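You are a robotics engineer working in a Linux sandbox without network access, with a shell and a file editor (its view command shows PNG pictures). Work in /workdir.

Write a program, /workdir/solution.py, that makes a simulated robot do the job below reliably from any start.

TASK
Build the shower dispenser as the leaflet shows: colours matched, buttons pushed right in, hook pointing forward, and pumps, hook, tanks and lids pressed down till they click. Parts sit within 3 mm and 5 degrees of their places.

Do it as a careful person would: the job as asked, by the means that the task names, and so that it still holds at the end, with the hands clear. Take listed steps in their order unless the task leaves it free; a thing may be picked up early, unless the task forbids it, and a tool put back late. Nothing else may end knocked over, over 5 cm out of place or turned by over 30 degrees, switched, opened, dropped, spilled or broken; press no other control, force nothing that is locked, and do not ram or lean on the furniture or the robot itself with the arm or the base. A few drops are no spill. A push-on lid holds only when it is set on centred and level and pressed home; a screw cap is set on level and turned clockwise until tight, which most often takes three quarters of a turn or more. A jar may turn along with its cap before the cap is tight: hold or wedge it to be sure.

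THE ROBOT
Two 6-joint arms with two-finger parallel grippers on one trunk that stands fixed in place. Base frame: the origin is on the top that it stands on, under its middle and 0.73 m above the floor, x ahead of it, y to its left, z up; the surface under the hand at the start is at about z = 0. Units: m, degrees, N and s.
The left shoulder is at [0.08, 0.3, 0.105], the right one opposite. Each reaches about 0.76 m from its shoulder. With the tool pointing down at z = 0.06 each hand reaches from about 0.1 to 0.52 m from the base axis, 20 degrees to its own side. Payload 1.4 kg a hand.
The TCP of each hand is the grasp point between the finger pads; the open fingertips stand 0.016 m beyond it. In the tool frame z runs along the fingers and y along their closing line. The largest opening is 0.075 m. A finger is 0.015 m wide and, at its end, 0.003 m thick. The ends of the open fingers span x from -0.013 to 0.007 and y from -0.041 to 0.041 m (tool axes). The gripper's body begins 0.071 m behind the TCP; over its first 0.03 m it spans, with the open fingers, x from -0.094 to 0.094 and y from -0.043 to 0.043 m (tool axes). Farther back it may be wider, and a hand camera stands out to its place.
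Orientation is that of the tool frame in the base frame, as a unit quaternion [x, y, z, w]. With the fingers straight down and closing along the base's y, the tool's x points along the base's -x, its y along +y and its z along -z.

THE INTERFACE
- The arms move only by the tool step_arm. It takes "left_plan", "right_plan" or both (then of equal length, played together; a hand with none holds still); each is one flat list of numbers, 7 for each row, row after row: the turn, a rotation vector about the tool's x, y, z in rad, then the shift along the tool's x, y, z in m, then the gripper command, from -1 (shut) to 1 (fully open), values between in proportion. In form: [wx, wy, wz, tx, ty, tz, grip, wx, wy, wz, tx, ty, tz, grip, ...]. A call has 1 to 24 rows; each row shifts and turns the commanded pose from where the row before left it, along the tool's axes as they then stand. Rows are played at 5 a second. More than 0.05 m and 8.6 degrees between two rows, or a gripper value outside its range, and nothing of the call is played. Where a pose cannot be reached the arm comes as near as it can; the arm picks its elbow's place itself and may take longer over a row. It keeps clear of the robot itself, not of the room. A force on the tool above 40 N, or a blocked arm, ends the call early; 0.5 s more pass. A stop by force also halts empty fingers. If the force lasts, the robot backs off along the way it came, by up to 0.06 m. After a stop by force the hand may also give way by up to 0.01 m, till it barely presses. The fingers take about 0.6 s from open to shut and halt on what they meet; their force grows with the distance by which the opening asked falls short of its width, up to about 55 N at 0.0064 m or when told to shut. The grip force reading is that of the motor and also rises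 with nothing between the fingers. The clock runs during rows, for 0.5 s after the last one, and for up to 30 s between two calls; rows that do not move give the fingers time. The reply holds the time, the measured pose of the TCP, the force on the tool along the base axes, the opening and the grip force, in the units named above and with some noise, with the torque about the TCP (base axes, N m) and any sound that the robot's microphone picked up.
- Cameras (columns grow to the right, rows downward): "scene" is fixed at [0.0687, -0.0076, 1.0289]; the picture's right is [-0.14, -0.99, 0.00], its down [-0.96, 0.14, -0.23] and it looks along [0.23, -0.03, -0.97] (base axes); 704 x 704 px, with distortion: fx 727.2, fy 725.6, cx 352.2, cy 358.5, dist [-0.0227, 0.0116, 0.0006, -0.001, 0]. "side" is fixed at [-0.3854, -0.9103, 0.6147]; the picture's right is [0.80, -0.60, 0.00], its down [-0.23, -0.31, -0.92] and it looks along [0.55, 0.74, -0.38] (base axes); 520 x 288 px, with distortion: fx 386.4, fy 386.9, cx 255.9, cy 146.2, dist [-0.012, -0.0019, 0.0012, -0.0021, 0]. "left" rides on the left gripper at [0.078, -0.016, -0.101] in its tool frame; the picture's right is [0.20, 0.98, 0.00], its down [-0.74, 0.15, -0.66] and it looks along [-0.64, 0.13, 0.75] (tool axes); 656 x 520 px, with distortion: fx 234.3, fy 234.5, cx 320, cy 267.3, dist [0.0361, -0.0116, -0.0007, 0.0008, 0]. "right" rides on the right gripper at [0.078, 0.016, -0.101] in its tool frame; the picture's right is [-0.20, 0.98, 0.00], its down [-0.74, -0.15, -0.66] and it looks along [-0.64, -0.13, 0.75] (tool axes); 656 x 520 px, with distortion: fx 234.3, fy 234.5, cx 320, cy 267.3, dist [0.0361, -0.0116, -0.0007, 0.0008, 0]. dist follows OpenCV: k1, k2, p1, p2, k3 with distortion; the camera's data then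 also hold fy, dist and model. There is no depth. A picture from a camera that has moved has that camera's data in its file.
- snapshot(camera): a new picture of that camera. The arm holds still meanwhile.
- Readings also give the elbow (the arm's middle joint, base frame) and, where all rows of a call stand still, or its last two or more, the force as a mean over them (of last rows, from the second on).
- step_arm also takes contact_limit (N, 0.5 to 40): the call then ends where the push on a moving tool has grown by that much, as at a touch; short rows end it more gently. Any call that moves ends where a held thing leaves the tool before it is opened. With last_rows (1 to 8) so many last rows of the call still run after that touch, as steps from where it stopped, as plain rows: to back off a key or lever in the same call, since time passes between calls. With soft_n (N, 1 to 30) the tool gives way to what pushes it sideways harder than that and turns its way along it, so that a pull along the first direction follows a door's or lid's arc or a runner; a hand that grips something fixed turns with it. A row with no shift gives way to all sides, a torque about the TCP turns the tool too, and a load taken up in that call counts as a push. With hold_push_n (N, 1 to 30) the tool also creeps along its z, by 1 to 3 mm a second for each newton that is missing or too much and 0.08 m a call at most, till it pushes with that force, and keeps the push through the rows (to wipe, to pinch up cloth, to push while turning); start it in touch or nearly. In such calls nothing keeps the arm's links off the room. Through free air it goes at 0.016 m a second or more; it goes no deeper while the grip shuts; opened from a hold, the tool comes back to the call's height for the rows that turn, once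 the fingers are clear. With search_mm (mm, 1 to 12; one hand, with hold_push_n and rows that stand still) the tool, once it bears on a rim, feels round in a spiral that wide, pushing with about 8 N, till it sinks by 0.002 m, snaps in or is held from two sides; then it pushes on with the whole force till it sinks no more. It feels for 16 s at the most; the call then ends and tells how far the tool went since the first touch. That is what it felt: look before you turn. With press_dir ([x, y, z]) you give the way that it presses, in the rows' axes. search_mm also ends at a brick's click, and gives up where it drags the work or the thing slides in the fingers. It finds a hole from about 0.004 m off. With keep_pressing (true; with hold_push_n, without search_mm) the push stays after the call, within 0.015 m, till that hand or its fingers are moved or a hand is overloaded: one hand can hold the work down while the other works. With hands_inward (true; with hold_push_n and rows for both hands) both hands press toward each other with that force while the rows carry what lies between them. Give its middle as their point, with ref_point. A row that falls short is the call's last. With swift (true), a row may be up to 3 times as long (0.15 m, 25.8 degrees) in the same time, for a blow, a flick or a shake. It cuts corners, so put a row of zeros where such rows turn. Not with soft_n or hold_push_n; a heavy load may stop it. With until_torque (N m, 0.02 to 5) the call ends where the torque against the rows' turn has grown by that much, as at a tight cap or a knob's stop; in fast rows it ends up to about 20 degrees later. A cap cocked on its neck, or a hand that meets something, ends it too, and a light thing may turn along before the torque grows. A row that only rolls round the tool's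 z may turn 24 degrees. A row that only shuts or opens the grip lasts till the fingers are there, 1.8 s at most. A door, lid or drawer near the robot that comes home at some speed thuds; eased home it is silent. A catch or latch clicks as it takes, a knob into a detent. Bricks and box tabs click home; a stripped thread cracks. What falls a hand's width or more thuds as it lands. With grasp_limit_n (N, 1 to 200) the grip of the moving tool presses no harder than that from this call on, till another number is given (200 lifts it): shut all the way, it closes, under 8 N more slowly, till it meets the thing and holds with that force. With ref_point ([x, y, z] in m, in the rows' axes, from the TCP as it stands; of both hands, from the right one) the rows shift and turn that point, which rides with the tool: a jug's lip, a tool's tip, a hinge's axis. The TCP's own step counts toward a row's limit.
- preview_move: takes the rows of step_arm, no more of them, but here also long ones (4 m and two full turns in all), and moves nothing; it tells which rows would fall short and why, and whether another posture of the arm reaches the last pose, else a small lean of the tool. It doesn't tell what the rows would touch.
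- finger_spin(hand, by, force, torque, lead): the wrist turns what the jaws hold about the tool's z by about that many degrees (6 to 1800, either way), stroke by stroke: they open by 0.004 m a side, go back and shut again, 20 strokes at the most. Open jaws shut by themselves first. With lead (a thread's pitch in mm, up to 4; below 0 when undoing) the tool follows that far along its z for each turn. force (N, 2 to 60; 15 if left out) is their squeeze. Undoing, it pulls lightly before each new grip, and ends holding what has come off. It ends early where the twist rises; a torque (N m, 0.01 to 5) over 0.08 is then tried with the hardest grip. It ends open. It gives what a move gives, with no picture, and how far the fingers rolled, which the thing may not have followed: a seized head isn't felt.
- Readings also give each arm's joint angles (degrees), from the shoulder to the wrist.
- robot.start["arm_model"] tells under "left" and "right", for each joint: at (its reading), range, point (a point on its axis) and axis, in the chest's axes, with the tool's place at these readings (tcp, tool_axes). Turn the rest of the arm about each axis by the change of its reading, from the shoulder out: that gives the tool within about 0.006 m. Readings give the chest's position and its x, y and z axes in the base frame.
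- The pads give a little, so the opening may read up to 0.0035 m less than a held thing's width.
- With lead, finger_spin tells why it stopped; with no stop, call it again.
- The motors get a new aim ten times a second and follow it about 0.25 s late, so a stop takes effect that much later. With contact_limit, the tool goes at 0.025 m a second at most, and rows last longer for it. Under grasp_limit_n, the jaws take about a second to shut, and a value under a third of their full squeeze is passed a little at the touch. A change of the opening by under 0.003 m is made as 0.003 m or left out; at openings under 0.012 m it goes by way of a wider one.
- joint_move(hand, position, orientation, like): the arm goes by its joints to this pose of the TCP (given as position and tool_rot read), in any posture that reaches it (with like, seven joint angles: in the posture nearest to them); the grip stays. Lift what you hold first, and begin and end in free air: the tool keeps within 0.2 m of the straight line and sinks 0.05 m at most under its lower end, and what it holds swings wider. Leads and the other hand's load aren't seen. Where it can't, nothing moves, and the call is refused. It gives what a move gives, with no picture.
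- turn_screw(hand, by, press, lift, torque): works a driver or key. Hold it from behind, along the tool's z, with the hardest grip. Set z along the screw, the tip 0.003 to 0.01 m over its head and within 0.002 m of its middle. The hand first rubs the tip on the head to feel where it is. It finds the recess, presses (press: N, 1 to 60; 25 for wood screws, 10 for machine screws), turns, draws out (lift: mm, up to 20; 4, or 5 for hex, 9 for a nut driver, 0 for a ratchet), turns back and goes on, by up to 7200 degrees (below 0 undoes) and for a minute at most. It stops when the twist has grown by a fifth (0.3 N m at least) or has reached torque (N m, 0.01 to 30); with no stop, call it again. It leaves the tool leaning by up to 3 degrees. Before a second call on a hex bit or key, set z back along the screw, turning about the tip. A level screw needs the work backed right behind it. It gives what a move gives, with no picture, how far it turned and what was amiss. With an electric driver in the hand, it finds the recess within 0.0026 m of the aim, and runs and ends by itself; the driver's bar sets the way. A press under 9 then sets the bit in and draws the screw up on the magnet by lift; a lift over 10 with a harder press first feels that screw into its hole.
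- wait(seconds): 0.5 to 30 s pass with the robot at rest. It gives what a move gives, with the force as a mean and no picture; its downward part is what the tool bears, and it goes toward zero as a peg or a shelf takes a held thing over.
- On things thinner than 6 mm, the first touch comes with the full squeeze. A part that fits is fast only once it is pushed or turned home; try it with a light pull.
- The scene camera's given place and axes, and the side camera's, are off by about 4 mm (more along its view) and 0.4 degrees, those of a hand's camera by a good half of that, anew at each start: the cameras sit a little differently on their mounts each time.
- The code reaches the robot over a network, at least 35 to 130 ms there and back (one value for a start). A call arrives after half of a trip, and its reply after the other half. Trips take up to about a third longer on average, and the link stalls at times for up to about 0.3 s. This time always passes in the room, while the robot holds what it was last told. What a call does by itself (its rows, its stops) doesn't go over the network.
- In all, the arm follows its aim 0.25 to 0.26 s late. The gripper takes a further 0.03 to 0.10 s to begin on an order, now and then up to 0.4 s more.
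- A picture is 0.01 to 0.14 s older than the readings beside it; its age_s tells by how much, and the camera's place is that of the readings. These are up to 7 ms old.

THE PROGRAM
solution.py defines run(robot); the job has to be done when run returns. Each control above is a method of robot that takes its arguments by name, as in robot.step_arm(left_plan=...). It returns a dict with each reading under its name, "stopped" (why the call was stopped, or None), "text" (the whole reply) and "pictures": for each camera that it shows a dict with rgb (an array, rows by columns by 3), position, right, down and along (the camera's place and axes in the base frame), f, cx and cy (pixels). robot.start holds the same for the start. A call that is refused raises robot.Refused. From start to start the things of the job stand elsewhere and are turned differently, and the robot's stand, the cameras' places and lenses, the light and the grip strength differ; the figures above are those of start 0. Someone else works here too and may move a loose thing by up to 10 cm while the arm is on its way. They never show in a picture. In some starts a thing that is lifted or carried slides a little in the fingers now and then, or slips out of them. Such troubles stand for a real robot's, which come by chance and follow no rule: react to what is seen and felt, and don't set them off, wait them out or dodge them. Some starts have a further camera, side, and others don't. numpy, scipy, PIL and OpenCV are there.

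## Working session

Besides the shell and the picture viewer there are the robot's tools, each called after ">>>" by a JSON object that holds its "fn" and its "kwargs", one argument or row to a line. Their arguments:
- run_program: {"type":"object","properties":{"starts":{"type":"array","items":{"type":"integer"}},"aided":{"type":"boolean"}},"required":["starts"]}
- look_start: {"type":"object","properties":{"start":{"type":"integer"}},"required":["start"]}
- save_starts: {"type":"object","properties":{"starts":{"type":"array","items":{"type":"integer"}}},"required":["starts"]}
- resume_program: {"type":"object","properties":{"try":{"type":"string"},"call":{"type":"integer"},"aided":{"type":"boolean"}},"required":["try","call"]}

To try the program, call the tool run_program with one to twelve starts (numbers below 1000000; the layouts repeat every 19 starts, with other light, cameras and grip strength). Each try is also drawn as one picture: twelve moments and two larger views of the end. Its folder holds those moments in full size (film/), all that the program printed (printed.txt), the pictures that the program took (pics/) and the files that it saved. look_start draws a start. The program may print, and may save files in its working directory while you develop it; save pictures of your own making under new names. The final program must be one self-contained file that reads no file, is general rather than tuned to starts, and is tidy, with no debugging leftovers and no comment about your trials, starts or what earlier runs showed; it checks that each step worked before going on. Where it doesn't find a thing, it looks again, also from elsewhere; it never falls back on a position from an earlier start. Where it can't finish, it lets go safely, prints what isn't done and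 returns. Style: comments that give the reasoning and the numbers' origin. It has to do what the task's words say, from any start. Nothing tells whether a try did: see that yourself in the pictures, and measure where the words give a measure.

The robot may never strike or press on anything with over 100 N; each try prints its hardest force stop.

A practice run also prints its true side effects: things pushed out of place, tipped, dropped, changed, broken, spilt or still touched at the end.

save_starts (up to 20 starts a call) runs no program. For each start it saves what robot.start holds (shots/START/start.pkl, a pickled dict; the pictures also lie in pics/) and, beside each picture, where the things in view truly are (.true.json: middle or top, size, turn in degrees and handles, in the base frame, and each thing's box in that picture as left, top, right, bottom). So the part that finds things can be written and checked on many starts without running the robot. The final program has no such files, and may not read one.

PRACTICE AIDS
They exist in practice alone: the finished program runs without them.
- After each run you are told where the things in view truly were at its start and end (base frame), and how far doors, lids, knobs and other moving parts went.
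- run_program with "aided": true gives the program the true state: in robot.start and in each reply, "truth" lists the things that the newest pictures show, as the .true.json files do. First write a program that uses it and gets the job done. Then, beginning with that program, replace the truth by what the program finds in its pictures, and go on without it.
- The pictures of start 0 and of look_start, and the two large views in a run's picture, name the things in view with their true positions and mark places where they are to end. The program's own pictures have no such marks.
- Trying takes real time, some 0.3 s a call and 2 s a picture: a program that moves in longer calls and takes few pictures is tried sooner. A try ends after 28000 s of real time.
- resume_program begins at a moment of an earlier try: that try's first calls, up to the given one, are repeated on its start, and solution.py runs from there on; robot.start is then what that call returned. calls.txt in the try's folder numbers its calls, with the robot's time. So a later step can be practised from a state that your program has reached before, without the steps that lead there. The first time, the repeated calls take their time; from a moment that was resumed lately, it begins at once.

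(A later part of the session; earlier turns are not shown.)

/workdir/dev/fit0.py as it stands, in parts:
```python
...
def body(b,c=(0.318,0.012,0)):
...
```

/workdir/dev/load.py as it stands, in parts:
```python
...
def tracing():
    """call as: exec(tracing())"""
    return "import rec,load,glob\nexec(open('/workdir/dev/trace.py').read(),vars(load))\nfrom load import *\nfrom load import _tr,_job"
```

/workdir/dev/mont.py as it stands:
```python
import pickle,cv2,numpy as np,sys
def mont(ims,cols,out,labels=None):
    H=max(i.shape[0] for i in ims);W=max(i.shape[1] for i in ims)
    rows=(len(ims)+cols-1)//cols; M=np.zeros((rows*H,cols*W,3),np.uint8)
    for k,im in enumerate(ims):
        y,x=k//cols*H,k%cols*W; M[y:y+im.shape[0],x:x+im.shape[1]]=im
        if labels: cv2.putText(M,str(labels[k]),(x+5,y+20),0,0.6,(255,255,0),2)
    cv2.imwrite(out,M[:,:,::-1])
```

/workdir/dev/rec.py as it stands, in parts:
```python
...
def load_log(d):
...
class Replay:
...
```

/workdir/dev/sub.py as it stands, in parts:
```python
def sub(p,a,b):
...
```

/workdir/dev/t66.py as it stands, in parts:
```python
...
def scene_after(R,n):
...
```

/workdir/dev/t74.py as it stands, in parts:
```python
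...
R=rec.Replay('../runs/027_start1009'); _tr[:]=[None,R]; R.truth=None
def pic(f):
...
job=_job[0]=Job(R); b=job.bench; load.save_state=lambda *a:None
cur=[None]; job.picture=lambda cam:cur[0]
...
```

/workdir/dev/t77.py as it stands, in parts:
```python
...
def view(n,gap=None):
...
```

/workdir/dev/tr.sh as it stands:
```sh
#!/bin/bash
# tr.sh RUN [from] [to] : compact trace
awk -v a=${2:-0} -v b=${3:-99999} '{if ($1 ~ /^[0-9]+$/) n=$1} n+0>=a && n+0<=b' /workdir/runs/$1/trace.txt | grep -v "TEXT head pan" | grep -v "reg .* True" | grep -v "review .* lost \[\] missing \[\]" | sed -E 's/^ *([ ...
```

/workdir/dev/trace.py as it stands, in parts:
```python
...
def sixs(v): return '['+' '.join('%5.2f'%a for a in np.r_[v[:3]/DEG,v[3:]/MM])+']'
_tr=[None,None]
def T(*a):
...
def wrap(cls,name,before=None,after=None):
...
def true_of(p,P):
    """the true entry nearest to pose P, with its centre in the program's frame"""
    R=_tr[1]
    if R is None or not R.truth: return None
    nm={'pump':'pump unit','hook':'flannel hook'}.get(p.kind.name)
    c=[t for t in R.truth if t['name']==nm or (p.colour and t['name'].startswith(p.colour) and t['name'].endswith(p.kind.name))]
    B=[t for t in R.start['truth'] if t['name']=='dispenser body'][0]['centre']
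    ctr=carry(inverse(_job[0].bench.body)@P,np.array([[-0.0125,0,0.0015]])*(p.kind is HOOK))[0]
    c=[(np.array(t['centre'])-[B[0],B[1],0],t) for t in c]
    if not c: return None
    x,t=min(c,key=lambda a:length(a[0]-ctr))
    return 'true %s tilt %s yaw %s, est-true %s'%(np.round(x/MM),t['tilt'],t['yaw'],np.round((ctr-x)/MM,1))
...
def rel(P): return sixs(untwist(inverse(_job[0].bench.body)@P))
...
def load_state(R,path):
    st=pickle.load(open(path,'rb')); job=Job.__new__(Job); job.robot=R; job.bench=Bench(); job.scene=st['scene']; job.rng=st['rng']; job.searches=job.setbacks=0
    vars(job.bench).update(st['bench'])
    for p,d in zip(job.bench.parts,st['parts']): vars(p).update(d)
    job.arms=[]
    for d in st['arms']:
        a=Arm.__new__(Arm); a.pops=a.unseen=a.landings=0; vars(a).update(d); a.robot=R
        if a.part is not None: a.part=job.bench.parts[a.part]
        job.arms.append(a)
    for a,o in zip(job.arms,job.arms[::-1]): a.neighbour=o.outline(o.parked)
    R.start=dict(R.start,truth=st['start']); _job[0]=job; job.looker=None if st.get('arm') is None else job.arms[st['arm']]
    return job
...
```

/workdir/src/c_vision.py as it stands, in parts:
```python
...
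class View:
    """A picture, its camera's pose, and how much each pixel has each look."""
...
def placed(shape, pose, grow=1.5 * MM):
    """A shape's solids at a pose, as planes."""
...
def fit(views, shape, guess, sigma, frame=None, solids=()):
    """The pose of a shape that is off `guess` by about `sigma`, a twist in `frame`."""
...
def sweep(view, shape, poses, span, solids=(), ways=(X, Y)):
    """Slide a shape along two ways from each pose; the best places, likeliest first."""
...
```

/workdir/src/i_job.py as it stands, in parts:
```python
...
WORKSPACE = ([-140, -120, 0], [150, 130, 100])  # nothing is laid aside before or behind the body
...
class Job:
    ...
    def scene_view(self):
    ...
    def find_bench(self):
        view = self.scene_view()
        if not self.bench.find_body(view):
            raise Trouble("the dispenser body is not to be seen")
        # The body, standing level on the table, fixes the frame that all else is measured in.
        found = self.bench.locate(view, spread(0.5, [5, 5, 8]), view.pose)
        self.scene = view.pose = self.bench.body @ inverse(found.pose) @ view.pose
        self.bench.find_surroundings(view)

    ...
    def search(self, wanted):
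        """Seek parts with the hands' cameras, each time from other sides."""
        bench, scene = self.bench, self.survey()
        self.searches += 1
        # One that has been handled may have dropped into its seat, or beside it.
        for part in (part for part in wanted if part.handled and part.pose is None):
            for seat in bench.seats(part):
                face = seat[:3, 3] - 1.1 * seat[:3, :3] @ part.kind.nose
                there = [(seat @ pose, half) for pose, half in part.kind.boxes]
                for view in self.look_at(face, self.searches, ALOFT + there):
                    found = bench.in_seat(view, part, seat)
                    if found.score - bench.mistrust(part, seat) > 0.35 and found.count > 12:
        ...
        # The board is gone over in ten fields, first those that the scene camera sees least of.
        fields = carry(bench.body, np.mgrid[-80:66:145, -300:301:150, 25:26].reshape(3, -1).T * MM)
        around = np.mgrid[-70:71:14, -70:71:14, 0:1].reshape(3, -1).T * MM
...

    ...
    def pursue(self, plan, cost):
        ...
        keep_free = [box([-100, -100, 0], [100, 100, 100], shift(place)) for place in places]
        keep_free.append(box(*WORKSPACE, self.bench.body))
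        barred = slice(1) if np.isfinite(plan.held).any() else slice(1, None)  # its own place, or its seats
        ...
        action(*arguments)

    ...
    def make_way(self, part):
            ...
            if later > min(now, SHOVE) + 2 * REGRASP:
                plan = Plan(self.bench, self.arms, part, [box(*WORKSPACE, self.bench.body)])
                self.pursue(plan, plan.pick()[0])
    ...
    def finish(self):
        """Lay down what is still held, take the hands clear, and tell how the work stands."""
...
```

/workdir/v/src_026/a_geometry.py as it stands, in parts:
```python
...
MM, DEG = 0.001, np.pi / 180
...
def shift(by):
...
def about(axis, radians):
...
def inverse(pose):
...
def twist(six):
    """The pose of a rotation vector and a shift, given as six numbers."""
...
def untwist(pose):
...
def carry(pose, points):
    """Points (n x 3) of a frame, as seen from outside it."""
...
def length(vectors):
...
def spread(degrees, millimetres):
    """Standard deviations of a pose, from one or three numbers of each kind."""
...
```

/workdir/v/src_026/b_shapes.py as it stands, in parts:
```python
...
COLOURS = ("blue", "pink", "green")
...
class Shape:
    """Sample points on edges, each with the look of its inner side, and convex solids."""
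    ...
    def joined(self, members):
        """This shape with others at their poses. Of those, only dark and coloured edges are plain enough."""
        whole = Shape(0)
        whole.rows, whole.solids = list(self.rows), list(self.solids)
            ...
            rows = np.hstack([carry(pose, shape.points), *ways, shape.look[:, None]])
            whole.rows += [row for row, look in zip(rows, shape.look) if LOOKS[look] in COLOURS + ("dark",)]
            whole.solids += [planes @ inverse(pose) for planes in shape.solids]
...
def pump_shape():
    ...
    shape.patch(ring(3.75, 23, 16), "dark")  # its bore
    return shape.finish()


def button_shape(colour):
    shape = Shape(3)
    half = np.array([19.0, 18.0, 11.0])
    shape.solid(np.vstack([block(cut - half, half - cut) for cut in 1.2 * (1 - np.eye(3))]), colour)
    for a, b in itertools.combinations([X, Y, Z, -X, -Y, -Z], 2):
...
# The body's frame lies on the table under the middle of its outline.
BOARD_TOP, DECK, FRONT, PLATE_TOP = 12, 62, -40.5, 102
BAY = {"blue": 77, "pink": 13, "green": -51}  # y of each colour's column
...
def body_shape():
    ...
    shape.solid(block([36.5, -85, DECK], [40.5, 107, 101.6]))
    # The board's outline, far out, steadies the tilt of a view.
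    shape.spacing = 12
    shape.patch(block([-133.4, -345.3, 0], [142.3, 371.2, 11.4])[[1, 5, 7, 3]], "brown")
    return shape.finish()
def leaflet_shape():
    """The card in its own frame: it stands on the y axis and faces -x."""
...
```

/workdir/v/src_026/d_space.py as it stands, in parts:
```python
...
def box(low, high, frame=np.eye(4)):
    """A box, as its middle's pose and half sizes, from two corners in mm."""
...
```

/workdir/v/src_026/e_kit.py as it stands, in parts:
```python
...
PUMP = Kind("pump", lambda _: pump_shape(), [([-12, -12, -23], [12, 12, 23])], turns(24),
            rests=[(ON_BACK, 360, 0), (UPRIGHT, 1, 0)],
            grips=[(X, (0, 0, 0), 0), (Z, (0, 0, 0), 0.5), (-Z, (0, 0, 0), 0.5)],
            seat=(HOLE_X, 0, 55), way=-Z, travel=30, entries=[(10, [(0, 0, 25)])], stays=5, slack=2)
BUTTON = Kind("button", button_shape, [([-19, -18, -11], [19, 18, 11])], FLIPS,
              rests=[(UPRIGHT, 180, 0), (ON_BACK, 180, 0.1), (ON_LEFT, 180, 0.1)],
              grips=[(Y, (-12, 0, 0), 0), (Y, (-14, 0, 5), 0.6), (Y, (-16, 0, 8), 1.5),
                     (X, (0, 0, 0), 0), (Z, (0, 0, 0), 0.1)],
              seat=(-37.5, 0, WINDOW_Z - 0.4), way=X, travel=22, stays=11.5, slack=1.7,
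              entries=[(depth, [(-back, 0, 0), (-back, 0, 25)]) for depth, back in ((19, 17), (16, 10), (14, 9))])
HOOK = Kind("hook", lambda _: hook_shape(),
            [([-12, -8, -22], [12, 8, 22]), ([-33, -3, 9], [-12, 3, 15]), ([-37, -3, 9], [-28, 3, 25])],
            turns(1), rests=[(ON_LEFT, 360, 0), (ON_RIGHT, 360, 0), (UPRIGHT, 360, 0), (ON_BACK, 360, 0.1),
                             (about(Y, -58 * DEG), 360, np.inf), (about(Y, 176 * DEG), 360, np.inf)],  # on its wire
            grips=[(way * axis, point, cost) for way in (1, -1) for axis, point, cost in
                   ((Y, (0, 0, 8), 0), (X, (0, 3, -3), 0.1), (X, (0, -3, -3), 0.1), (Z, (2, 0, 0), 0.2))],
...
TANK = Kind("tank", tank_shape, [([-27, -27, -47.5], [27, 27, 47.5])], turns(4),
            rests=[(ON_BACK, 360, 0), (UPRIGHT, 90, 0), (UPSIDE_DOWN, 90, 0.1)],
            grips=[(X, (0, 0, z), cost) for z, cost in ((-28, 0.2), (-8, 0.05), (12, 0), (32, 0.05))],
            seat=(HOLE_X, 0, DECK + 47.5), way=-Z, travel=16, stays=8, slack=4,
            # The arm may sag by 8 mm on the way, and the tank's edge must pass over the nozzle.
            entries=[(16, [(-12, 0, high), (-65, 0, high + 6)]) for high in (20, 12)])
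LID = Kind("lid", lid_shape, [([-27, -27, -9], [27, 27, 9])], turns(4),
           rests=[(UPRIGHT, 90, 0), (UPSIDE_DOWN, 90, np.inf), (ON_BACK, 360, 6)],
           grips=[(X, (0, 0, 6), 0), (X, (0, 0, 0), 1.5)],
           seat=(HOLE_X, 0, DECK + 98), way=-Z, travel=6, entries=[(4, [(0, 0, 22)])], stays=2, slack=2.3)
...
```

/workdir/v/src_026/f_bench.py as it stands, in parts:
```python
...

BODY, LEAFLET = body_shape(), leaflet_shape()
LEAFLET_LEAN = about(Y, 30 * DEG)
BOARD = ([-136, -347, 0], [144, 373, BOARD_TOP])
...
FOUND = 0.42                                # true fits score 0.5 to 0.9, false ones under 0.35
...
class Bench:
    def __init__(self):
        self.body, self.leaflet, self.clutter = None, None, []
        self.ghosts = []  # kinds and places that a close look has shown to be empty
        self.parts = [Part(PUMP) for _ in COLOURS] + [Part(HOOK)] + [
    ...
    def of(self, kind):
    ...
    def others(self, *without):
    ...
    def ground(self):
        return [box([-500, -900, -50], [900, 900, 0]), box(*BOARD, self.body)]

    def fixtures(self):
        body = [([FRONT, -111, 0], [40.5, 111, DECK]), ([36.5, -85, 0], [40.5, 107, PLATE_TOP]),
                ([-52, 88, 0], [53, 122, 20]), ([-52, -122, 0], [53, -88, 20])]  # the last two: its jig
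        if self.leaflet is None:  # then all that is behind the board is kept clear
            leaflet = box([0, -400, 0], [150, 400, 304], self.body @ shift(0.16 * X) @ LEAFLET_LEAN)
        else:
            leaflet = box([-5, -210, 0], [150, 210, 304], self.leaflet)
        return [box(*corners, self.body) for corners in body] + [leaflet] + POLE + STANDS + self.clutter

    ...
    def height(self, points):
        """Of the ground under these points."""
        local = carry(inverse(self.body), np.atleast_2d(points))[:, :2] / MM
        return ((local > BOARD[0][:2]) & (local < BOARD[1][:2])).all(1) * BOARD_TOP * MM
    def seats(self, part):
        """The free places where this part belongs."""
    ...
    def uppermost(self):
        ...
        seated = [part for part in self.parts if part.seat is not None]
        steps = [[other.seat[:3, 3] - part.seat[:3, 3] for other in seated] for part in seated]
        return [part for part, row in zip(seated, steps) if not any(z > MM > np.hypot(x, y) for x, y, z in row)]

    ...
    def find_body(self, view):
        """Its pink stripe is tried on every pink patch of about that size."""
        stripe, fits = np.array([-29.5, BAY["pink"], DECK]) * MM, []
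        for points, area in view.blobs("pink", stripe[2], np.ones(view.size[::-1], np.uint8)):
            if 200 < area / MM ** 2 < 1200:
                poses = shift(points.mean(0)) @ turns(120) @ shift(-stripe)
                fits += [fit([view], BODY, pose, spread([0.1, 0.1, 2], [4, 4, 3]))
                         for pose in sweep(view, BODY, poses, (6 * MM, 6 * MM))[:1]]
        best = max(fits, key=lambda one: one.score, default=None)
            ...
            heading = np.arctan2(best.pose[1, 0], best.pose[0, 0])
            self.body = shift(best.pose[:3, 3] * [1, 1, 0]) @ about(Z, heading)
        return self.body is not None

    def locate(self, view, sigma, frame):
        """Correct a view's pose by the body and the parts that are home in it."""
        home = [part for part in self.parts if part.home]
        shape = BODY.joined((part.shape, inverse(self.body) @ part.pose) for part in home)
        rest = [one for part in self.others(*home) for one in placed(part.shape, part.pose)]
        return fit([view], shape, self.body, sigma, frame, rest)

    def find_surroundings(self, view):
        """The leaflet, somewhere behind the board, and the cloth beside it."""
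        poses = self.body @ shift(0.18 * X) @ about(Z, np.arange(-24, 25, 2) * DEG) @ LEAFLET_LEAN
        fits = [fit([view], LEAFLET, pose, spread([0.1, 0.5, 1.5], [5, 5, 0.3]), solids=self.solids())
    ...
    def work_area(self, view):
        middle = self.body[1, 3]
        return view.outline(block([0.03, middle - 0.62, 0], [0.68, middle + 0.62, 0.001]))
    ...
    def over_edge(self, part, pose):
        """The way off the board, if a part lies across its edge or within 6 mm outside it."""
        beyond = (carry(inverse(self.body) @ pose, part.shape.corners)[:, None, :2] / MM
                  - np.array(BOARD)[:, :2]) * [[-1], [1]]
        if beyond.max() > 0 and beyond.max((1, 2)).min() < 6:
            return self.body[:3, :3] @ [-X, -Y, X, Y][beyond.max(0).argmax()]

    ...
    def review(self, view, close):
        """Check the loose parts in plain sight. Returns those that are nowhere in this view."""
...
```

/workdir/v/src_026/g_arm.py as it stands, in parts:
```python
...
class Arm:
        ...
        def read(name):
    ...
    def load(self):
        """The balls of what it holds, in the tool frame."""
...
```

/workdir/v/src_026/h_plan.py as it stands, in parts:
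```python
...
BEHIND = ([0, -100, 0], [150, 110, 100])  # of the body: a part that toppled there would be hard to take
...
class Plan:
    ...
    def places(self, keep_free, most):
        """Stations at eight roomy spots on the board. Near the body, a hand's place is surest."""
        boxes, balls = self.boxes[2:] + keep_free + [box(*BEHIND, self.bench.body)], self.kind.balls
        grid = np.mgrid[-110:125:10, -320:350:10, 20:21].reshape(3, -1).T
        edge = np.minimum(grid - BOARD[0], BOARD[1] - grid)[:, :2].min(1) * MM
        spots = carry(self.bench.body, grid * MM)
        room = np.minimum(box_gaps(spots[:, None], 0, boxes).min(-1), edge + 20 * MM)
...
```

```bash
cd /workdir/dev; python3 - <<'E'
from sub import sub
sub('b_shapes.py','''        """This shape with others at their poses. Of those, only dark and coloured edges are plain enough."""
''','''        """This shape with others at their poses. Their pale edges are left out, as too faint."""
''')
sub('b_shapes.py','in COLOURS + ("dark",)]','in COLOURS + ("dark", "brown")]')
sub('b_shapes.py','''    # The board's outline, far out, steadies the tilt of a view.
    shape.spacing = 12
''','''    return shape.finish()


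def board_shape():
    """Its outline, far out, steadies the tilt of a view."""
    shape = Shape(12)
''')
sub('f_bench.py','BODY, LEAFLET = body_shape(), leaflet_shape()','BODY, BOARD_EDGE, LEAFLET = body_shape(), board_shape(), leaflet_shape()')
sub('f_bench.py','''        self.body, self.leaflet, self.clutter = None, None, []
''','''        self.board = self.body = None  # the same frame, as long as the body stands level in its jig
        self.leaflet, self.clutter = None, []
''')
sub('f_bench.py','box(*BOARD, self.body)]','box(*BOARD, self.board)]')
sub('f_bench.py','''        body = [([FRONT, -111, 0], [40.5, 111, DECK]), ([36.5, -85, 0], [40.5, 107, PLATE_TOP]),
                ([-52, 88, 0], [53, 122, 20]), ([-52, -122, 0], [53, -88, 20])]  # the last two: its jig
''','''        body = [box([FRONT, -111, 0], [40.5, 111, DECK], self.body),
                box([36.5, -85, 0], [40.5, 107, PLATE_TOP], self.body)]
        jig = [box([-52, y, 0], [53, y + 34, JIG_TOP], self.board) for y in (88, -122)]
''')
sub('f_bench.py','self.body @ shift(0.16 * X)','self.board @ shift(0.16 * X)')
sub('f_bench.py','return [box(*corners, self.body) for corners in body] + [leaflet]','return body + jig + [leaflet]')
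sub('b_shapes.py','BOARD_TOP, DECK, FRONT, PLATE_TOP = 12, 62, -40.5, 102','BOARD_TOP, JIG_TOP, DECK, FRONT, PLATE_TOP = 12, 20, 62, -40.5, 102')
sub('f_bench.py','local = carry(inverse(self.body), np','local = carry(inverse(self.board), np')
sub('f_bench.py','''        steps = [[other.seat[:3, 3] - part.seat[:3, 3] for other in seated] for part in seated]
''','''        steps = [[(inverse(part.seat) @ other.seat)[:3, 3] for other in seated] for part in seated]
''')
sub('f_bench.py','''        stripe, fits = np.array([-29.5, BAY["pink"], DECK]) * MM, []
''','''        stripe, fits = np.array([-29.5, BAY["pink"], DECK]) * MM, []
        shape = BODY.joined([(BOARD_EDGE, np.eye(4))])
''')
sub('f_bench.py','''fit([view], BODY, pose, spread([0.1, 0.1, 2], [4, 4, 3]))
                         for pose in sweep(view, BODY,''','''fit([view], shape, pose, spread([0.1, 0.1, 2], [4, 4, 3]))
                         for pose in sweep(view, shape,''')
sub('f_bench.py','self.body = shift(best.pose','self.board = self.body = shift(best.pose')
sub('f_bench.py','''    def locate(self, view, sigma, frame):
        """Correct a view's pose by the body and the parts that are home in it."""
        home = [part for part in self.parts if part.home]
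        shape = BODY.joined((part.shape, inverse(self.body) @ part.pose) for part in home)
        rest = [one for part in self.others(*home) for one in placed(part.shape, part.pose)]
        return fit([view], shape, self.body, sigma, frame, rest)
''','''    def built(self, *more):
        """The body as one shape with the parts that are home in it, and the solids of the others."""
        home = [part for part in self.parts if part.home]
        members = [(part.shape, part.pose) for part in home] + list(more)
        return (BODY.joined((shape, inverse(self.body) @ pose) for shape, pose in members),
                [one for part in self.others(*home) for one in placed(part.shape, part.pose)])

    def locate(self, view, sigma, frame):
        """Correct a view's pose by what is built and by the board."""
        shape, rest = self.built((BOARD_EDGE, self.board))
        return fit([view], shape, self.body, sigma, frame, rest)

    def follow_body(self, view):
        """A knock may leave the light body up on its jig's lip, with one side or all four, till it drops back."""
        (shape, rest), lip = self.built(), (JIG_TOP - BOARD_TOP) * MM
        foot = self.board @ shift(BOARD_TOP * MM * Z)
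        perches = [shift(lip * Z)] + [shift(lip / 2 * Z) @ about(axis, way * lip / (span * MM))
                                      for axis, span in ((Y, 81), (X, 222)) for way in (1, -1)]
        starts = [self.body] + [foot @ perch @ shift(-BOARD_TOP * MM * Z) for perch in perches]
        level = fit([view], shape, self.board, spread(0.3, 1), solids=rest)
        best = max((fit([view], shape, start, spread([0.5, 1, 1.5], [4, 4, 0.5]), start @ shift(BOARD_TOP * MM * Z), rest)
                    for start in starts), key=lambda one: one.score)
        self.debug = level, best  #DEV
        pose = best.pose if best.score > max(level.score + 0.08, FOUND) else self.board
        for part in self.parts:
            if part.seat is not None:
                part.seat, part.pose = pose @ inverse(self.body) @ [part.seat, part.pose]
        self.body = pose
''')
sub('f_bench.py','poses = self.body @ shift(0.18 * X)','poses = self.board @ shift(0.18 * X)')
sub('f_bench.py','middle = self.body[1, 3]','middle = self.board[1, 3]')
sub('f_bench.py','beyond = (carry(inverse(self.body) @ pose','beyond = (carry(inverse(self.board) @ pose')
sub('f_bench.py','return self.body[:3, :3] @ [-X','return self.board[:3, :3] @ [-X')
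sub('h_plan.py','box(*BEHIND, self.bench.body)','box(*BEHIND, self.bench.board)')
sub('h_plan.py','carry(self.bench.body, grid','carry(self.bench.board, grid')
sub('i_job.py','fields = carry(bench.body,','fields = carry(bench.board,')
sub('i_job.py','keep_free.append(box(*WORKSPACE, self.bench.body))','keep_free.append(box(*WORKSPACE, self.bench.board))')
sub('i_job.py','[box(*WORKSPACE, self.bench.body)])','[box(*WORKSPACE, self.bench.board)])')
sub('i_job.py','''        view = self.scene_view()
        self.bench.review(view, False)
''','''        view = self.scene_view()
        self.bench.follow_body(view)
        self.bench.review(view, False)
''')
s=open('trace.py').read()
s=s.replace("    vars(job.bench).update(st['bench'])\n","    vars(job.bench).update(st['bench']); job.bench.board=st['bench'].get('board',job.bench.body)\n")
s=s.replace("_job[0].bench.body","_job[0].bench.board")
s+='''wrap(Bench,'follow_body',after=lambda r,c,t,s,v:(s.body is not s.board or s.debug[1].score>s.debug[0].score+0.04) and T('  BODY',s.body is not s.board,'%.2f %.2f'%(s.debug[0].score,s.debug[1].score),rel(s.debug[1].pose@shift(0.012*Z))))
'''
open('trace.py','w').write(s)
E
cat > t80.py <<'E'
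from t74 import *
from load import _tr,_job
homes=[(225,PUMP,None),(486,BUTTON,None),(520,HOOK,None),(581,TANK,'pink'),(720,TANK,'blue'),(850,TANK,'green'),(1000,LID,'pink'),(2040,LID,'blue')]
_tr[0]=open('/dev/null','w')
for n,f in files:
    if not f.endswith('scene.png') or n==0: continue
    p=cur[0]=pic(f); R.n=n
    while homes and n>homes[0][0]:
        _,k,c=homes.pop(0)
        for part in b.of(k):
            if c in(None,part.colour): part.seat=part.pose=b.seats(part)[0]; part.home=True
    if b.body is None:
        for a in job.arms: a.q=a.parked
        job.find_bench()
    t=time.time(); b.follow_body(View(p,job.scene)); l,o=b.debug
    print(n,b.body is not b.board,'%.2f %.2f/%d'%(l.score,o.score,o.count),sixs(untwist(inverse(b.board)@o.pose@shift(0.012*Z))),'%.1fs'%(time.time()-t))
E
python3 t80.py
```

```text
9 False 0.78 0.78/498 [-0.06 -0.10 -0.07  0.12 -0.04 12.10] 0.2s
52 False 0.78 0.78/498 [-0.09 -0.06 -0.07  0.09 -0.08 12.08] 0.2s
53 False 0.78 0.78/498 [-0.08 -0.07 -0.07  0.10 -0.08 12.07] 0.2s
97 False 0.77 0.77/498 [-0.07 -0.19  0.02  0.46  0.08 12.07] 0.2s
137 False 0.77 0.76/498 [-0.07 -0.14 -0.01  0.50 -0.10 12.10] 0.2s
179 False 0.76 0.76/498 [-0.15 -0.14 -0.05  0.47 -0.19 12.13] 0.2s
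220 False 0.76 0.76/498 [-0.06 -0.12 -0.02  0.42 -0.11 12.13] 0.2s
285 False 0.77 0.77/536 [-0.13 -0.11 -0.05  0.60 -0.46 12.14] 0.3s
319 False 0.78 0.78/535 [-0.18 -0.05 -0.12  0.66 -0.52 12.14] 0.3s
369 False 0.76 0.76/535 [-0.10 -0.06 -0.10  0.68 -0.47 12.16] 0.3s
425 False 0.76 0.76/536 [ 1.41 -0.60  0.38  0.13  0.86 15.77] 0.3s
489 False 0.80 0.80/584 [-0.14  0.02 -0.09  0.74 -0.61 12.14] 0.3s
523 False 0.79 0.79/574 [-0.09  0.04 -0.25  0.40  0.30 12.06] 0.4s
583 False 0.75 0.76/570 [ 0.07 -0.12  0.10  0.72  0.01 12.10] 0.4s
664 True 0.68 0.78/575 [ 0.06  6.03  0.07 -4.79  0.27 16.53] 0.4s
722 True 0.65 0.76/576 [-0.08  6.06 -0.18 -4.54  0.15 16.52] 0.4s
753 True 0.65 0.75/574 [-0.52  5.73 -0.28 -3.83 -0.33 16.00] 0.4s
767 True 0.65 0.75/576 [-0.19  6.02 -0.14 -4.17  0.01 16.08] 0.4s
779 True 0.65 0.75/574 [-0.52  5.74 -0.28 -3.86 -0.33 16.03] 0.4s
841 True 0.60 0.69/575 [-0.04  5.99  0.02 -4.13  0.35 16.41] 0.4s
842 True 0.59 0.68/575 [-0.06  6.00  0.01 -4.14  0.31 16.42] 0.4s
852 True 0.60 0.71/574 [-0.18  6.14  0.03 -4.22  0.26 16.33] 0.4s
975 True 0.60 0.72/574 [-0.13  6.19 -0.00 -3.78 -0.20 16.24] 0.4s
1083 True 0.54 0.63/640 [ 0.17  6.03  0.07 -3.13  0.37 16.29] 0.4s
1203 True 0.54 0.63/640 [ 0.15  6.00  0.08 -2.75 -0.13 16.37] 0.4s
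1238 True 0.58 0.72/642 [-0.00  6.07  0.04 -2.84 -0.28 16.33] 0.4s
1370 True 0.59 0.73/642 [-0.01  6.04  0.02 -2.34 -0.74 16.35] 0.4s
1494 True 0.58 0.72/639 [ 0.20  5.80  0.10 -1.63 -0.58 16.18] 0.4s
1594 True 0.59 0.73/640 [ 0.08  5.89  0.08 -1.37 -0.60 16.28] 0.4s
1695 True 0.59 0.72/639 [ 0.06  5.90  0.04 -1.06 -0.53 16.16] 0.4s
1824 True 0.59 0.73/639 [ 0.14  5.81  0.14 -0.58 -0.75 16.16] 0.4s
1934 True 0.60 0.74/642 [-0.04  5.93  0.03 -0.29 -0.80 16.02] 0.4s
2047 False 0.71 0.70/689 [ 0.21 -0.02  0.11 -0.51 -0.55 15.51] 0.4s
```

```bash
cd /workdir/dev; cat > t81.py <<'E'
from t66 import *
from load import _tr,_job
from multiprocessing import Pool
def one(d):
    R=rec.Replay(d); _tr[:]=[open('/dev/null','w'),R]; out=[]
    for n in sorted(int(f.split('_')[-1][:-4]) for f in glob.glob(f'{d}/st/state_*')):
        try: job=load_state(R,f'{d}/st/state_{n}.pkl'); k,r=scene_after(R,n)
        except Exception: continue
        b=job.bench
        if any(p.seat is not None and not p.home for p in b.parts): continue
        T0=[t for t in R.start['truth'] if t['name']=='dispenser body'][0]; T1=[t for t in r['truth'] if t['name']=='dispenser body'][0]
        b.follow_body(View(r['pictures']['scene'],job.scene)); l,o=b.debug; f=shift(0.012*Z)
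        out.append((d[8:],k,l.score,o.score,untwist(inverse(b.board@f)@l.pose@f),untwist(inverse(b.board@f)@o.pose@f),T1['tilt'],(np.array(T1['centre'])-T0['centre'])/MM))
    return out
if __name__=='__main__':
    cv2.setNumThreads(1)
    with Pool(2) as P: res=sum(P.map(one,sum([sorted(glob.glob('../runs/%s*'%a)) for a in sys.argv[1:]],[]),1),[])
    pickle.dump(res,open('/tmp/r81.pkl','wb'))
    norm=[r for r in res if abs(r[7]).max()<2.5]; print(len(res),len(norm))
    print('gain',np.percentile([r[3]-r[2] for r in norm],[50,90,99,100]).round(3),'level score',np.percentile([r[2] for r in norm],[0,1,10,50]).round(2))
    print('level move',np.percentile([abs(r[4])/[DEG,DEG,DEG,MM,MM,MM] for r in norm],[50,99,100],axis=0))
    for r in sorted(norm,key=lambda r:r[2]-r[3])[:4]+[r for r in res if abs(r[7]).max()>=2.5][::4]: print(r[0],r[1],'%.2f %.2f'%r[2:4],sixs(r[4]),sixs(r[5]),r[6],r[7].round())
E
time python3 t81.py 022 023 024 027
```

```text
multiprocessing.pool.RemoteTraceback: 
"""
Traceback (most recent call last):
  File "/workdir/dev/t81.py", line 11, in one
    T0=[t for t in R.start['truth'] if t['name']=='dispenser body'][0]; T1=[t for t in r['truth'] if t['name']=='dispenser body'][0]
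                                                                           ~~~~~~~~~~~~~~~~~~~~~~~~~~~~~~~~~~~~~~~~~~~~~~~~~~~~~~^^^
IndexError: list index out of range
"""

The above exception was the direct cause of the following exception:

Traceback (most recent call last):
  File "/workdir/dev/t81.py", line 17, in <module>
    with Pool(2) as P: res=sum(P.map(one,sum([sorted(glob.glob('../runs/%s*'%a)) for a in sys.argv[1:]],[]),1),[])
                               ~~~~~^^^^^^^^^^^^^^^^^^^^^^^^^^^^^^^^^^^^^^^^^^^^^^^^^^^^^^^^^^^^^^^^^^^^^^^^^^
IndexError: list index out of range

real	0m11.073s
user	0m17.863s
sys	0m2.693s
```

```bash
cd /workdir/dev; python3 - <<'E'
s=open('t81.py').read()
s=s.replace("T1=[t for t in r['truth'] if t['name']=='dispenser body'][0]","T1=([t for t in r['truth'] if t['name']=='dispenser body']+[T0])[0]")
open('t81.py','w').write(s)
E
time python3 t81.py 022 023 024 027
```

```text
736 736
gain [0.   0.01 0.19 0.37] level score [0.33 0.48 0.67 0.77]
level move [[0.06 0.09 0.05 0.35 0.24 0.31]
 [0.41 0.37 0.9  1.14 4.9  1.73]
 [0.98 1.08 1.74 4.44 7.19 3.84]]
022_start75 1161 0.33 0.71 [-0.51  0.93 -0.81  4.21  4.45  3.70] [ 1.89  5.81 -1.01 -2.13  9.52  8.35] 0 [0. 0. 0.]
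022_start75 622 0.36 0.65 [ 0.24  0.17 -0.72 -2.15  0.48  0.01] [ 1.93  0.13 -0.09 -3.76 14.06  4.72] 0 [0. 0. 0.]
022_start75 677 0.47 0.69 [-0.16  0.10 -0.98 -0.71  4.74  1.78] [-0.23 -0.22 -1.16 -2.76  9.38  8.18] 0 [0. 0. 0.]
027_start1004 519 0.59 0.80 [ 0.09 -0.30  0.07  0.57  0.46 -0.10] [ 0.27 -4.89  0.11  3.72  0.60  4.32] 0 [0. 0. 0.]
real	5m30.980s
user	10m38.810s
sys	0m4.267s
```

```bash
cd /workdir/dev; python3 - <<'E'
from load import *
import rec
res=pickle.load(open('/tmp/r81.pkl','rb'))
for r in res:
    if r[3]-r[2]>0.03 or r[2]<0.58: print(r[0],r[1],'%.2f %.2f'%r[2:4],sixs(r[4]),sixs(r[5]))
ok=[r for r in res if r[0] not in('022_start75',) and r[3]-r[2]<0.1]
print(np.percentile([abs(r[4])/[DEG,DEG,DEG,MM,MM,MM] for r in ok],[50,99,100],axis=0))
L=rec.load_log('../runs/027_start1004')
print([(n,t['tilt'],np.round(np.array(t['centre'])/MM).tolist()) for n,(nm,k,r) in enumerate(L) for t in r.get('truth') or [] if t['name']=='dispenser body' and nm in('snapshot','start') and (n>440 or n==0)][:12])
E
./tr.sh 027_start1004 485 545 | grep -v glide | cut -c1-150
```

```text
022_start66 587 0.78 0.82 [  0.10  -0.30   0.02   0.59   0.20   0.02] [  0.39  -2.30   0.01   2.48   0.66   0.06]
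022_start75 622 0.36 0.65 [  0.24   0.17  -0.72  -2.15   0.48   0.01] [  1.93   0.13  -0.09  -3.76  14.06   4.72]
022_start75 638 0.54 0.65 [ -0.47   0.09  -1.39  -2.61   6.38   1.44] [  1.87   0.28  -0.61  -3.94  10.88   4.60]
022_start75 650 0.54 0.67 [ -0.46   0.12  -1.58  -2.23   6.02   1.38] [  1.86   0.12  -0.79  -3.34  10.64   4.55]
022_start75 662 0.47 0.67 [ -0.44   0.03  -0.95  -0.47   5.22   1.68] [ -0.29  -0.10  -0.96  -2.73  10.10   8.18]
022_start75 677 0.47 0.69 [ -0.16   0.10  -0.98  -0.71   4.74   1.78] [ -0.23  -0.22  -1.16  -2.76   9.38   8.18]
022_start75 750 0.48 0.66 [ -0.29   0.03  -0.91  -0.40   4.76   1.20] [ -0.20  -0.24  -0.99  -2.63   9.60   8.06]
022_start75 786 0.49 0.66 [ -0.22   0.06  -0.89  -0.35   4.96   1.32] [ -0.22  -0.21  -0.97  -2.51   9.72   8.08]
022_start75 822 0.49 0.66 [ -0.20   0.10  -0.87  -0.36   4.77   1.39] [ -0.17  -0.24  -0.96  -2.45   9.52   8.11]
022_start75 922 0.49 0.66 [ -0.27   0.06  -0.87  -0.28   4.78   1.21] [ -0.15  -0.25  -0.90  -2.47   9.70   8.07]
022_start75 964 0.48 0.66 [ -0.22   0.07  -0.89   0.07   4.83   1.18] [ -0.18  -0.14  -0.97  -2.20   9.74   8.08]
022_start75 996 0.48 0.68 [ -0.18   0.19  -0.91  -0.23   4.94   1.76] [ -0.21  -0.03  -0.98  -2.33   9.73   8.17]
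022_start75 1027 0.48 0.68 [ -0.18   0.20  -0.88  -0.31   4.96   1.95] [ -0.18  -0.01  -0.95  -2.32   9.79   8.14]
022_start75 1123 0.48 0.68 [ -0.19   0.21  -0.87  -0.33   5.06   1.90] [ -0.21   0.00  -0.96  -2.40   9.87   8.17]
022_start75 1161 0.33 0.71 [ -0.51   0.93  -0.81   4.21   4.45   3.70] [  1.89   5.81  -1.01  -2.13   9.52   8.35]
022_start75 1249 0.65 0.68 [  0.98   0.10  -0.54   0.93   7.19   3.84] [  1.78  -0.15  -0.24  -0.28   8.00   7.86]
023_start81 945 0.56 0.57 [ -0.43  -0.08  -0.16   0.75   0.34  -0.64] [ -2.56   3.54  -0.79  -3.96  -0.94   3.62]
023_start83 558 0.84 0.91 [ -0.04  -0.32  -0.02   0.83   0.30  -0.25] [  0.13  -3.15  -0.00   3.45   0.43   0.03]
024_start91 69 0.89 0.93 [  0.03   0.12  -0.02   0.13  -0.51   0.76] [  1.67  -0.13   0.27  -0.19   0.75   3.88]
024_start91 488 0.78 0.82 [  0.14  -0.12  -0.17   0.10   0.62   0.40] [  0.19  -3.92  -0.25   3.21   0.58   4.18]
024_start91 523 0.73 0.84 [  0.08  -0.18  -0.15   0.03   0.61   0.15] [  0.16  -4.67  -0.09   3.58   0.72   4.24]
024_start91 574 0.67 0.86 [  0.04  -0.18  -0.13  -0.00   0.22   0.14] [  0.13  -5.16  -0.12   3.91   0.37   4.27]
024_start91 610 0.69 0.78 [ -0.12  -0.17  -0.16  -0.00   0.20   0.14] [ -0.25  -6.20  -0.12   4.70   0.22   4.45]
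027_start1004 38 0.78 0.94 [  0.01  -0.10  -0.10   0.06   0.04   0.18] [ -0.24  -1.18  -0.16   0.16  -0.44   4.00]
027_start1004 66 0.77 0.91 [  0.04  -0.09  -0.14   0.18   0.02   0.19] [ -0.19  -1.25  -0.20   0.34  -0.45   4.01]
027_start1004 112 0.76 0.89 [  0.00  -0.09  -0.11   0.27   0.37   0.11] [ -0.18  -1.31  -0.18   0.51  -0.05   4.03]
027_start1004 123 0.76 0.89 [  0.01  -0.09  -0.13   0.27   0.37   0.08] [ -0.19  -1.33  -0.18   0.54  -0.05   4.03]
027_start1004 168 0.74 0.87 [  0.02  -0.11  -0.12  -0.34   0.25  -0.00] [ -0.14  -1.07  -0.17  -0.38  -0.13   3.95]
027_start1004 202 0.75 0.85 [  0.09  -0.14  -0.33   0.24   0.29  -0.00] [ -1.74  -0.05  -0.72  -0.85  -1.48   4.02]
027_start1004 254 0.73 0.84 [  0.09  -0.16  -0.11   0.75   0.25   0.20] [ -1.60  -0.58  -0.48   0.30  -1.34   4.05]
027_start1004 292 0.72 0.82 [  0.11  -0.21  -0.12   0.92   0.28   0.05] [  0.17  -3.03  -0.23   2.93   0.14   4.21]
027_start1004 358 0.70 0.79 [  0.09  -0.23  -0.11   0.94   0.33  -0.01] [  0.19  -3.12  -0.22   3.02   0.21   4.24]
027_start1004 415 0.66 0.78 [  0.04  -0.20  -0.10   0.94   0.49  -0.13] [  0.06  -3.80  -0.23   3.48   0.35   4.25]
027_start1004 462 0.63 0.79 [  0.08  -0.22   0.15   0.55   0.39  -0.20] [  0.26  -4.23   0.00   3.36   0.29   4.19]
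027_start1004 519 0.59 0.80 [  0.09  -0.30   0.07   0.57   0.46  -0.10] [  0.27  -4.89   0.11   3.72   0.60   4.32]
027_start1013 707 0.82 0.86 [  0.08   0.04   0.15   0.05  -0.38   0.51] [  2.03  -0.29   0.24   0.20   0.89   3.93]
027_start1028 420 0.68 0.71 [ -0.13   0.01   0.07  -0.23   0.32   0.28] [  0.05  -3.92   0.16   2.81   0.57   4.05]
[[0.06 0.09 0.05 0.35 0.23 0.31]
 [0.38 0.34 0.24 0.92 0.74 1.2 ]
 [0.44 1.08 0.28 1.23 1.15 1.3 ]]
[(0, 0, [318.0, -188.0, 57.0]), (441, 0, [318.0, -188.0, 57.0]), (449, 0, [318.0, -187.0, 57.0]), (460, 0, [318.0, -188.0, 57.0]), (464, 0, [318.0, -188.0, 57.0]), (469, 0, [318.0, -188.0, 57.0]), (472, 0, [318.0, -188.0, 57.0]), (482, 0, [318.0, -188.0, 57.0]), (487, 0, [318.0, -188.0, 57.0]), (489, 0, [318.0, -188.0, 57.0]), (493, 0, [318.0, -188.0, 57.0]), (497, 0, [318.0, -188.0, 57.0])]
485 fingers 0.0 -> 53.1 52.1
487 hand 0.70/134 [-0.60 -0.16 0.16 -0.18 -0.08 -0.48] gap 53.1
487 true [-108 162 107] tilt 0 yaw -179.0, est-true [1.5 -0.8 -0.2]
487 place SEAT16 [7 77 109] up[0 0 1] lean 40
489 hand 0.72/134 [0.10 -0.01 -0.09 0.01 0.10 0.00] gap 53.1
489 true [-61 81 147] tilt 1 yaw -180.0, est-true [1 0 0.2]
492 settle x2 1.3 [-0.05 -0.36 -0.04 0.39 -1.10 -1.64]
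493 hand 0.71/134 [0.08 0.01 0.07 0.01 -0.09 -0.05] gap 53.1
493 true [6 79 131] tilt 0 yaw -180.0, est-true [0.6 -0.7 -0.2]
493 gate [-0.48 -0.04 -0.10 -0.88 1.29 2.28]
495 bear 4 [-0.6 1.1 0.41] F [-1.4 -0.5 1.9] lag 2.3
497 hand 0.73/120 [-0.09 0.14 0.02 -0.10 -0.01 0.34] gap 53.1
497 true [7 78 111] tilt 0 yaw -180.0, est-true [0.4 -1.1 -0.6]
497 sink True [-0.09 -0.05 0.91]
498 fingers 61.0 -> 61.2 0.1
499 ADVANCE ['blue tank']
499 push blue tank right cost 1.7 lean 20
504 measure 1.0 0.89/43 [-0.90 -0.17 -0.06 0.01 0.33 1.03] true [7 78 111] tilt 0 yaw -180.0, est-true [0.5 -0.7 -0.5]
505 settle x1 0.7 [-0.29 0.04 -0.01 0.05 0.51 -0.44]
507 fingers 0.0 -> 53.4 53.3
509 bear 10 [-1.37 -1.65 -1.26] F [0.8 0.2 8.8] lag 2.4
510 bear 18 [-1.31 -2.57 -2.45] F [2.1 2 18.5] lag 4.1
511 bear 25 [-3.87 -3.44 -6.22] F [0.1 0.2 21.6] lag 5.5
512 TEXT heard: snap
512 bear 31 [-3.39 -3.69 -10.09] F [2.8 1.4 30.5] lag 6.4
514 fingers 61.0 -> 61.2 0.2
516 measure 0.1 0.89/41 [-0.50 -0.04 -0.40 -0.20 0.13 0.08] true [7 77 110] tilt 0 yaw 180.0, est-true [0.3 0.1 -0.4]
516 HOME blue tank true [7 77 110] tilt 0 yaw 180.0, est-true [0.5 -0 -0.5]
516 ADVANCE ['blue lid', 'pink lid', 'green lid']
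519 pick blue lid [-21 338 21] up[0 -0 1] cost 1.3 right lean 30 w54 true [-23 334 21] tilt 0 yaw 174.0, est-true [1.6 4.3 -0]
519 pick pink lid [118 -314 22] up[-0 0.01 1] cost 2.3 right lean 20 w54 true [118 -315 21] tilt 0 yaw -81.0, est-true [-0.1 0.7 1.1]
519 pick green lid [4 -263 21] up[-0 0 1] cost 3.0 right lean 20 w54 true [4 -262 21] tilt 0 yaw -90.0, est-true [0.2 -0.7 -0.4]
519 pick blue lid [-21 338 21] up[0 -0 1] cost 1.3 right lean 30 w54 true [-23 334 21] tilt 0 yaw 174.0, est-true [1.6 4.3 -0]
523 pick blue lid [-21 333 21] up[-0 0 1] cost 0.7 right lean 30 w54 true [-23 334 21] tilt 0 yaw 174.0, est-true [2.4 -0.9 0.4]
525 settle x2 0.5 [0.28 0.37 0.25 1.26 0.39 -1.61]
527 fingers 0.0 -> 53.1 52.5
529 hand 0.95/44 [-0.07 -0.24 0.34 1.13 0.04 -3.30] gap 53.1
529 true [-23 333 51] tilt 1 yaw 174.0, est-true [1.7 -1 3]
529 place SEAT4 [7 77 162] up[0 0 1] lean 31
533 hand 0.95/44 [0.11 0.10 0.04 0.08 0.03 -0.06] gap 53.1
533 true [6 77 194] tilt 1 yaw -90.0, est-true [0.7 -1.9 0]
535 settle x2 0.6 [-0.27 -0.12 0.15 -0.20 -0.65 0.64]
536 hand 0.95/44 [-0.07 -0.23 0.09 0.09 0.00 -0.28] gap 53.1
536 true [7 79 169] tilt 0 yaw -90.0, est-true [-0.3 -1.6 -0.4]
536 gate [-0.35 -0.27 -0.24 -0.76 0.36 -0.37]
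538 bear 4 [-1.06 -0.06 1.37] F [-0.1 0 3.7] lag 2.6
540 hand 0.94/44 [-0.14 0.27 0.24 0.25 0.25 -0.62] gap 53.1
540 true [6 78 164] tilt 0 yaw -90.0, est-true [0.7 -1.8 0.8]
540 sink False [-0.83 -0.82 2.84]
543 settle x2 0.4 [-0.39 -0.09 0.08 0.02 -0.40 -0.58]
544 hand 0.95/44 [0.16 0.08 -0.15 -0.26 -0.21 0.69] gap 53.1
544 true [7 78 169] tilt 0 yaw -90.0, est-true [0.1 -1.2 -0.1]
544 gate [-0.00 -0.26 -0.13 -0.35 -0.22 -0.08]
```

```bash
cd /workdir/dev; sed -i "s/sixs(untwist(inverse(b.board)@o.pose@shift(0.012\*Z)))/'%.0f %.0f'%(l.merit,o.merit),sixs(untwist(inverse(b.board@shift(0.062*Z))@l.pose@shift(0.062*Z)))/" t80.py; python3 t80.py | tail -22; python3 - <<'E'
from load import *
res=pickle.load(open('/tmp/r81.pkl','rb'))
f=shift(0.05*Z)
d=np.array([untwist(inverse(f)@twist(r[4])@f) for r in res]); n=np.array([r[0]!='022_start75' or r[1]<390 for r in res])
print(np.percentile(length(d[n,3:])/MM,[50,90,99,100]),np.percentile(length(d[n,3:5])/MM,[50,90,99,100]),length(d[~n,3:5])/MM)
E
```

```text
489 False 0.80 0.80/584 291 293 [-0.01  0.02 -0.05  0.66 -0.49  0.46] 0.3s
523 False 0.79 0.79/574 283 283 [-0.02  0.03 -0.21  0.38  0.37  0.22] 0.3s
583 False 0.75 0.76/570 258 260 [ 0.04 -0.06  0.08  0.51 -0.04  0.36] 0.3s
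664 True 0.68 0.78/575 216 275 [-0.03  1.03  0.03  2.04  0.16  2.71] 0.3s
722 True 0.65 0.76/576 199 263 [-0.03  1.26 -0.17  2.45  0.06  2.13] 0.3s
753 True 0.65 0.75/574 198 260 [-0.01  1.29 -0.09  2.60  0.10  2.13] 0.3s
767 True 0.65 0.75/576 197 261 [-0.04  1.28 -0.08  2.62  0.10  2.11] 0.3s
779 True 0.65 0.75/574 199 257 [-0.01  1.24 -0.07  2.63  0.12  2.17] 0.3s
841 True 0.60 0.69/575 168 223 [ 0.01  1.16 -0.01  2.77  0.30  2.04] 0.3s
842 True 0.59 0.68/575 165 221 [-0.03  1.16 -0.00  2.81  0.27  1.93] 0.3s
852 True 0.60 0.71/574 166 238 [-0.02  1.23  0.01  2.80  0.29  1.96] 0.3s
975 True 0.60 0.72/574 168 241 [ 0.05  1.29 -0.02  3.20 -0.19  2.22] 0.3s
1083 True 0.54 0.63/640 150 213 [ 0.07  1.24 -0.05  3.66  0.12  2.38] 0.4s
1203 True 0.54 0.63/640 148 210 [ 0.09  1.31 -0.01  3.99 -0.37  2.36] 0.4s
1238 True 0.58 0.72/642 178 271 [-0.05  1.37 -0.05  3.95 -0.34  2.26] 0.4s
1370 True 0.59 0.73/642 180 276 [ 0.03  1.50 -0.01  4.39 -0.78  2.40] 0.4s
1494 True 0.58 0.72/639 178 268 [ 0.04  1.46 -0.04  4.79 -0.85  2.49] 0.4s
1594 True 0.59 0.73/640 182 275 [ 0.02  1.49 -0.03  5.09 -0.69  2.59] 0.4s
1695 True 0.59 0.72/639 183 270 [-0.01  1.42 -0.03  5.38 -0.67  2.69] 0.4s
1824 True 0.59 0.73/639 182 274 [ 0.01  1.53  0.00  5.69 -0.98  2.80] 0.4s
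1934 True 0.60 0.74/642 186 280 [-0.07  1.54 -0.03  6.14 -0.83  2.60] 0.4s
2047 False 0.71 0.70/689 283 276 [ 0.02  0.13  0.02  0.51 -0.93  0.12] 0.4s
[0.66 0.97 1.3  1.64] [0.48 0.8  1.03 1.42] [5.07 5.73 2.03 7.25 6.76 5.63 4.92 5.03 5.16 4.95 5.02 5.01 5.09 5.12 5.22 7.01 6.41]
```

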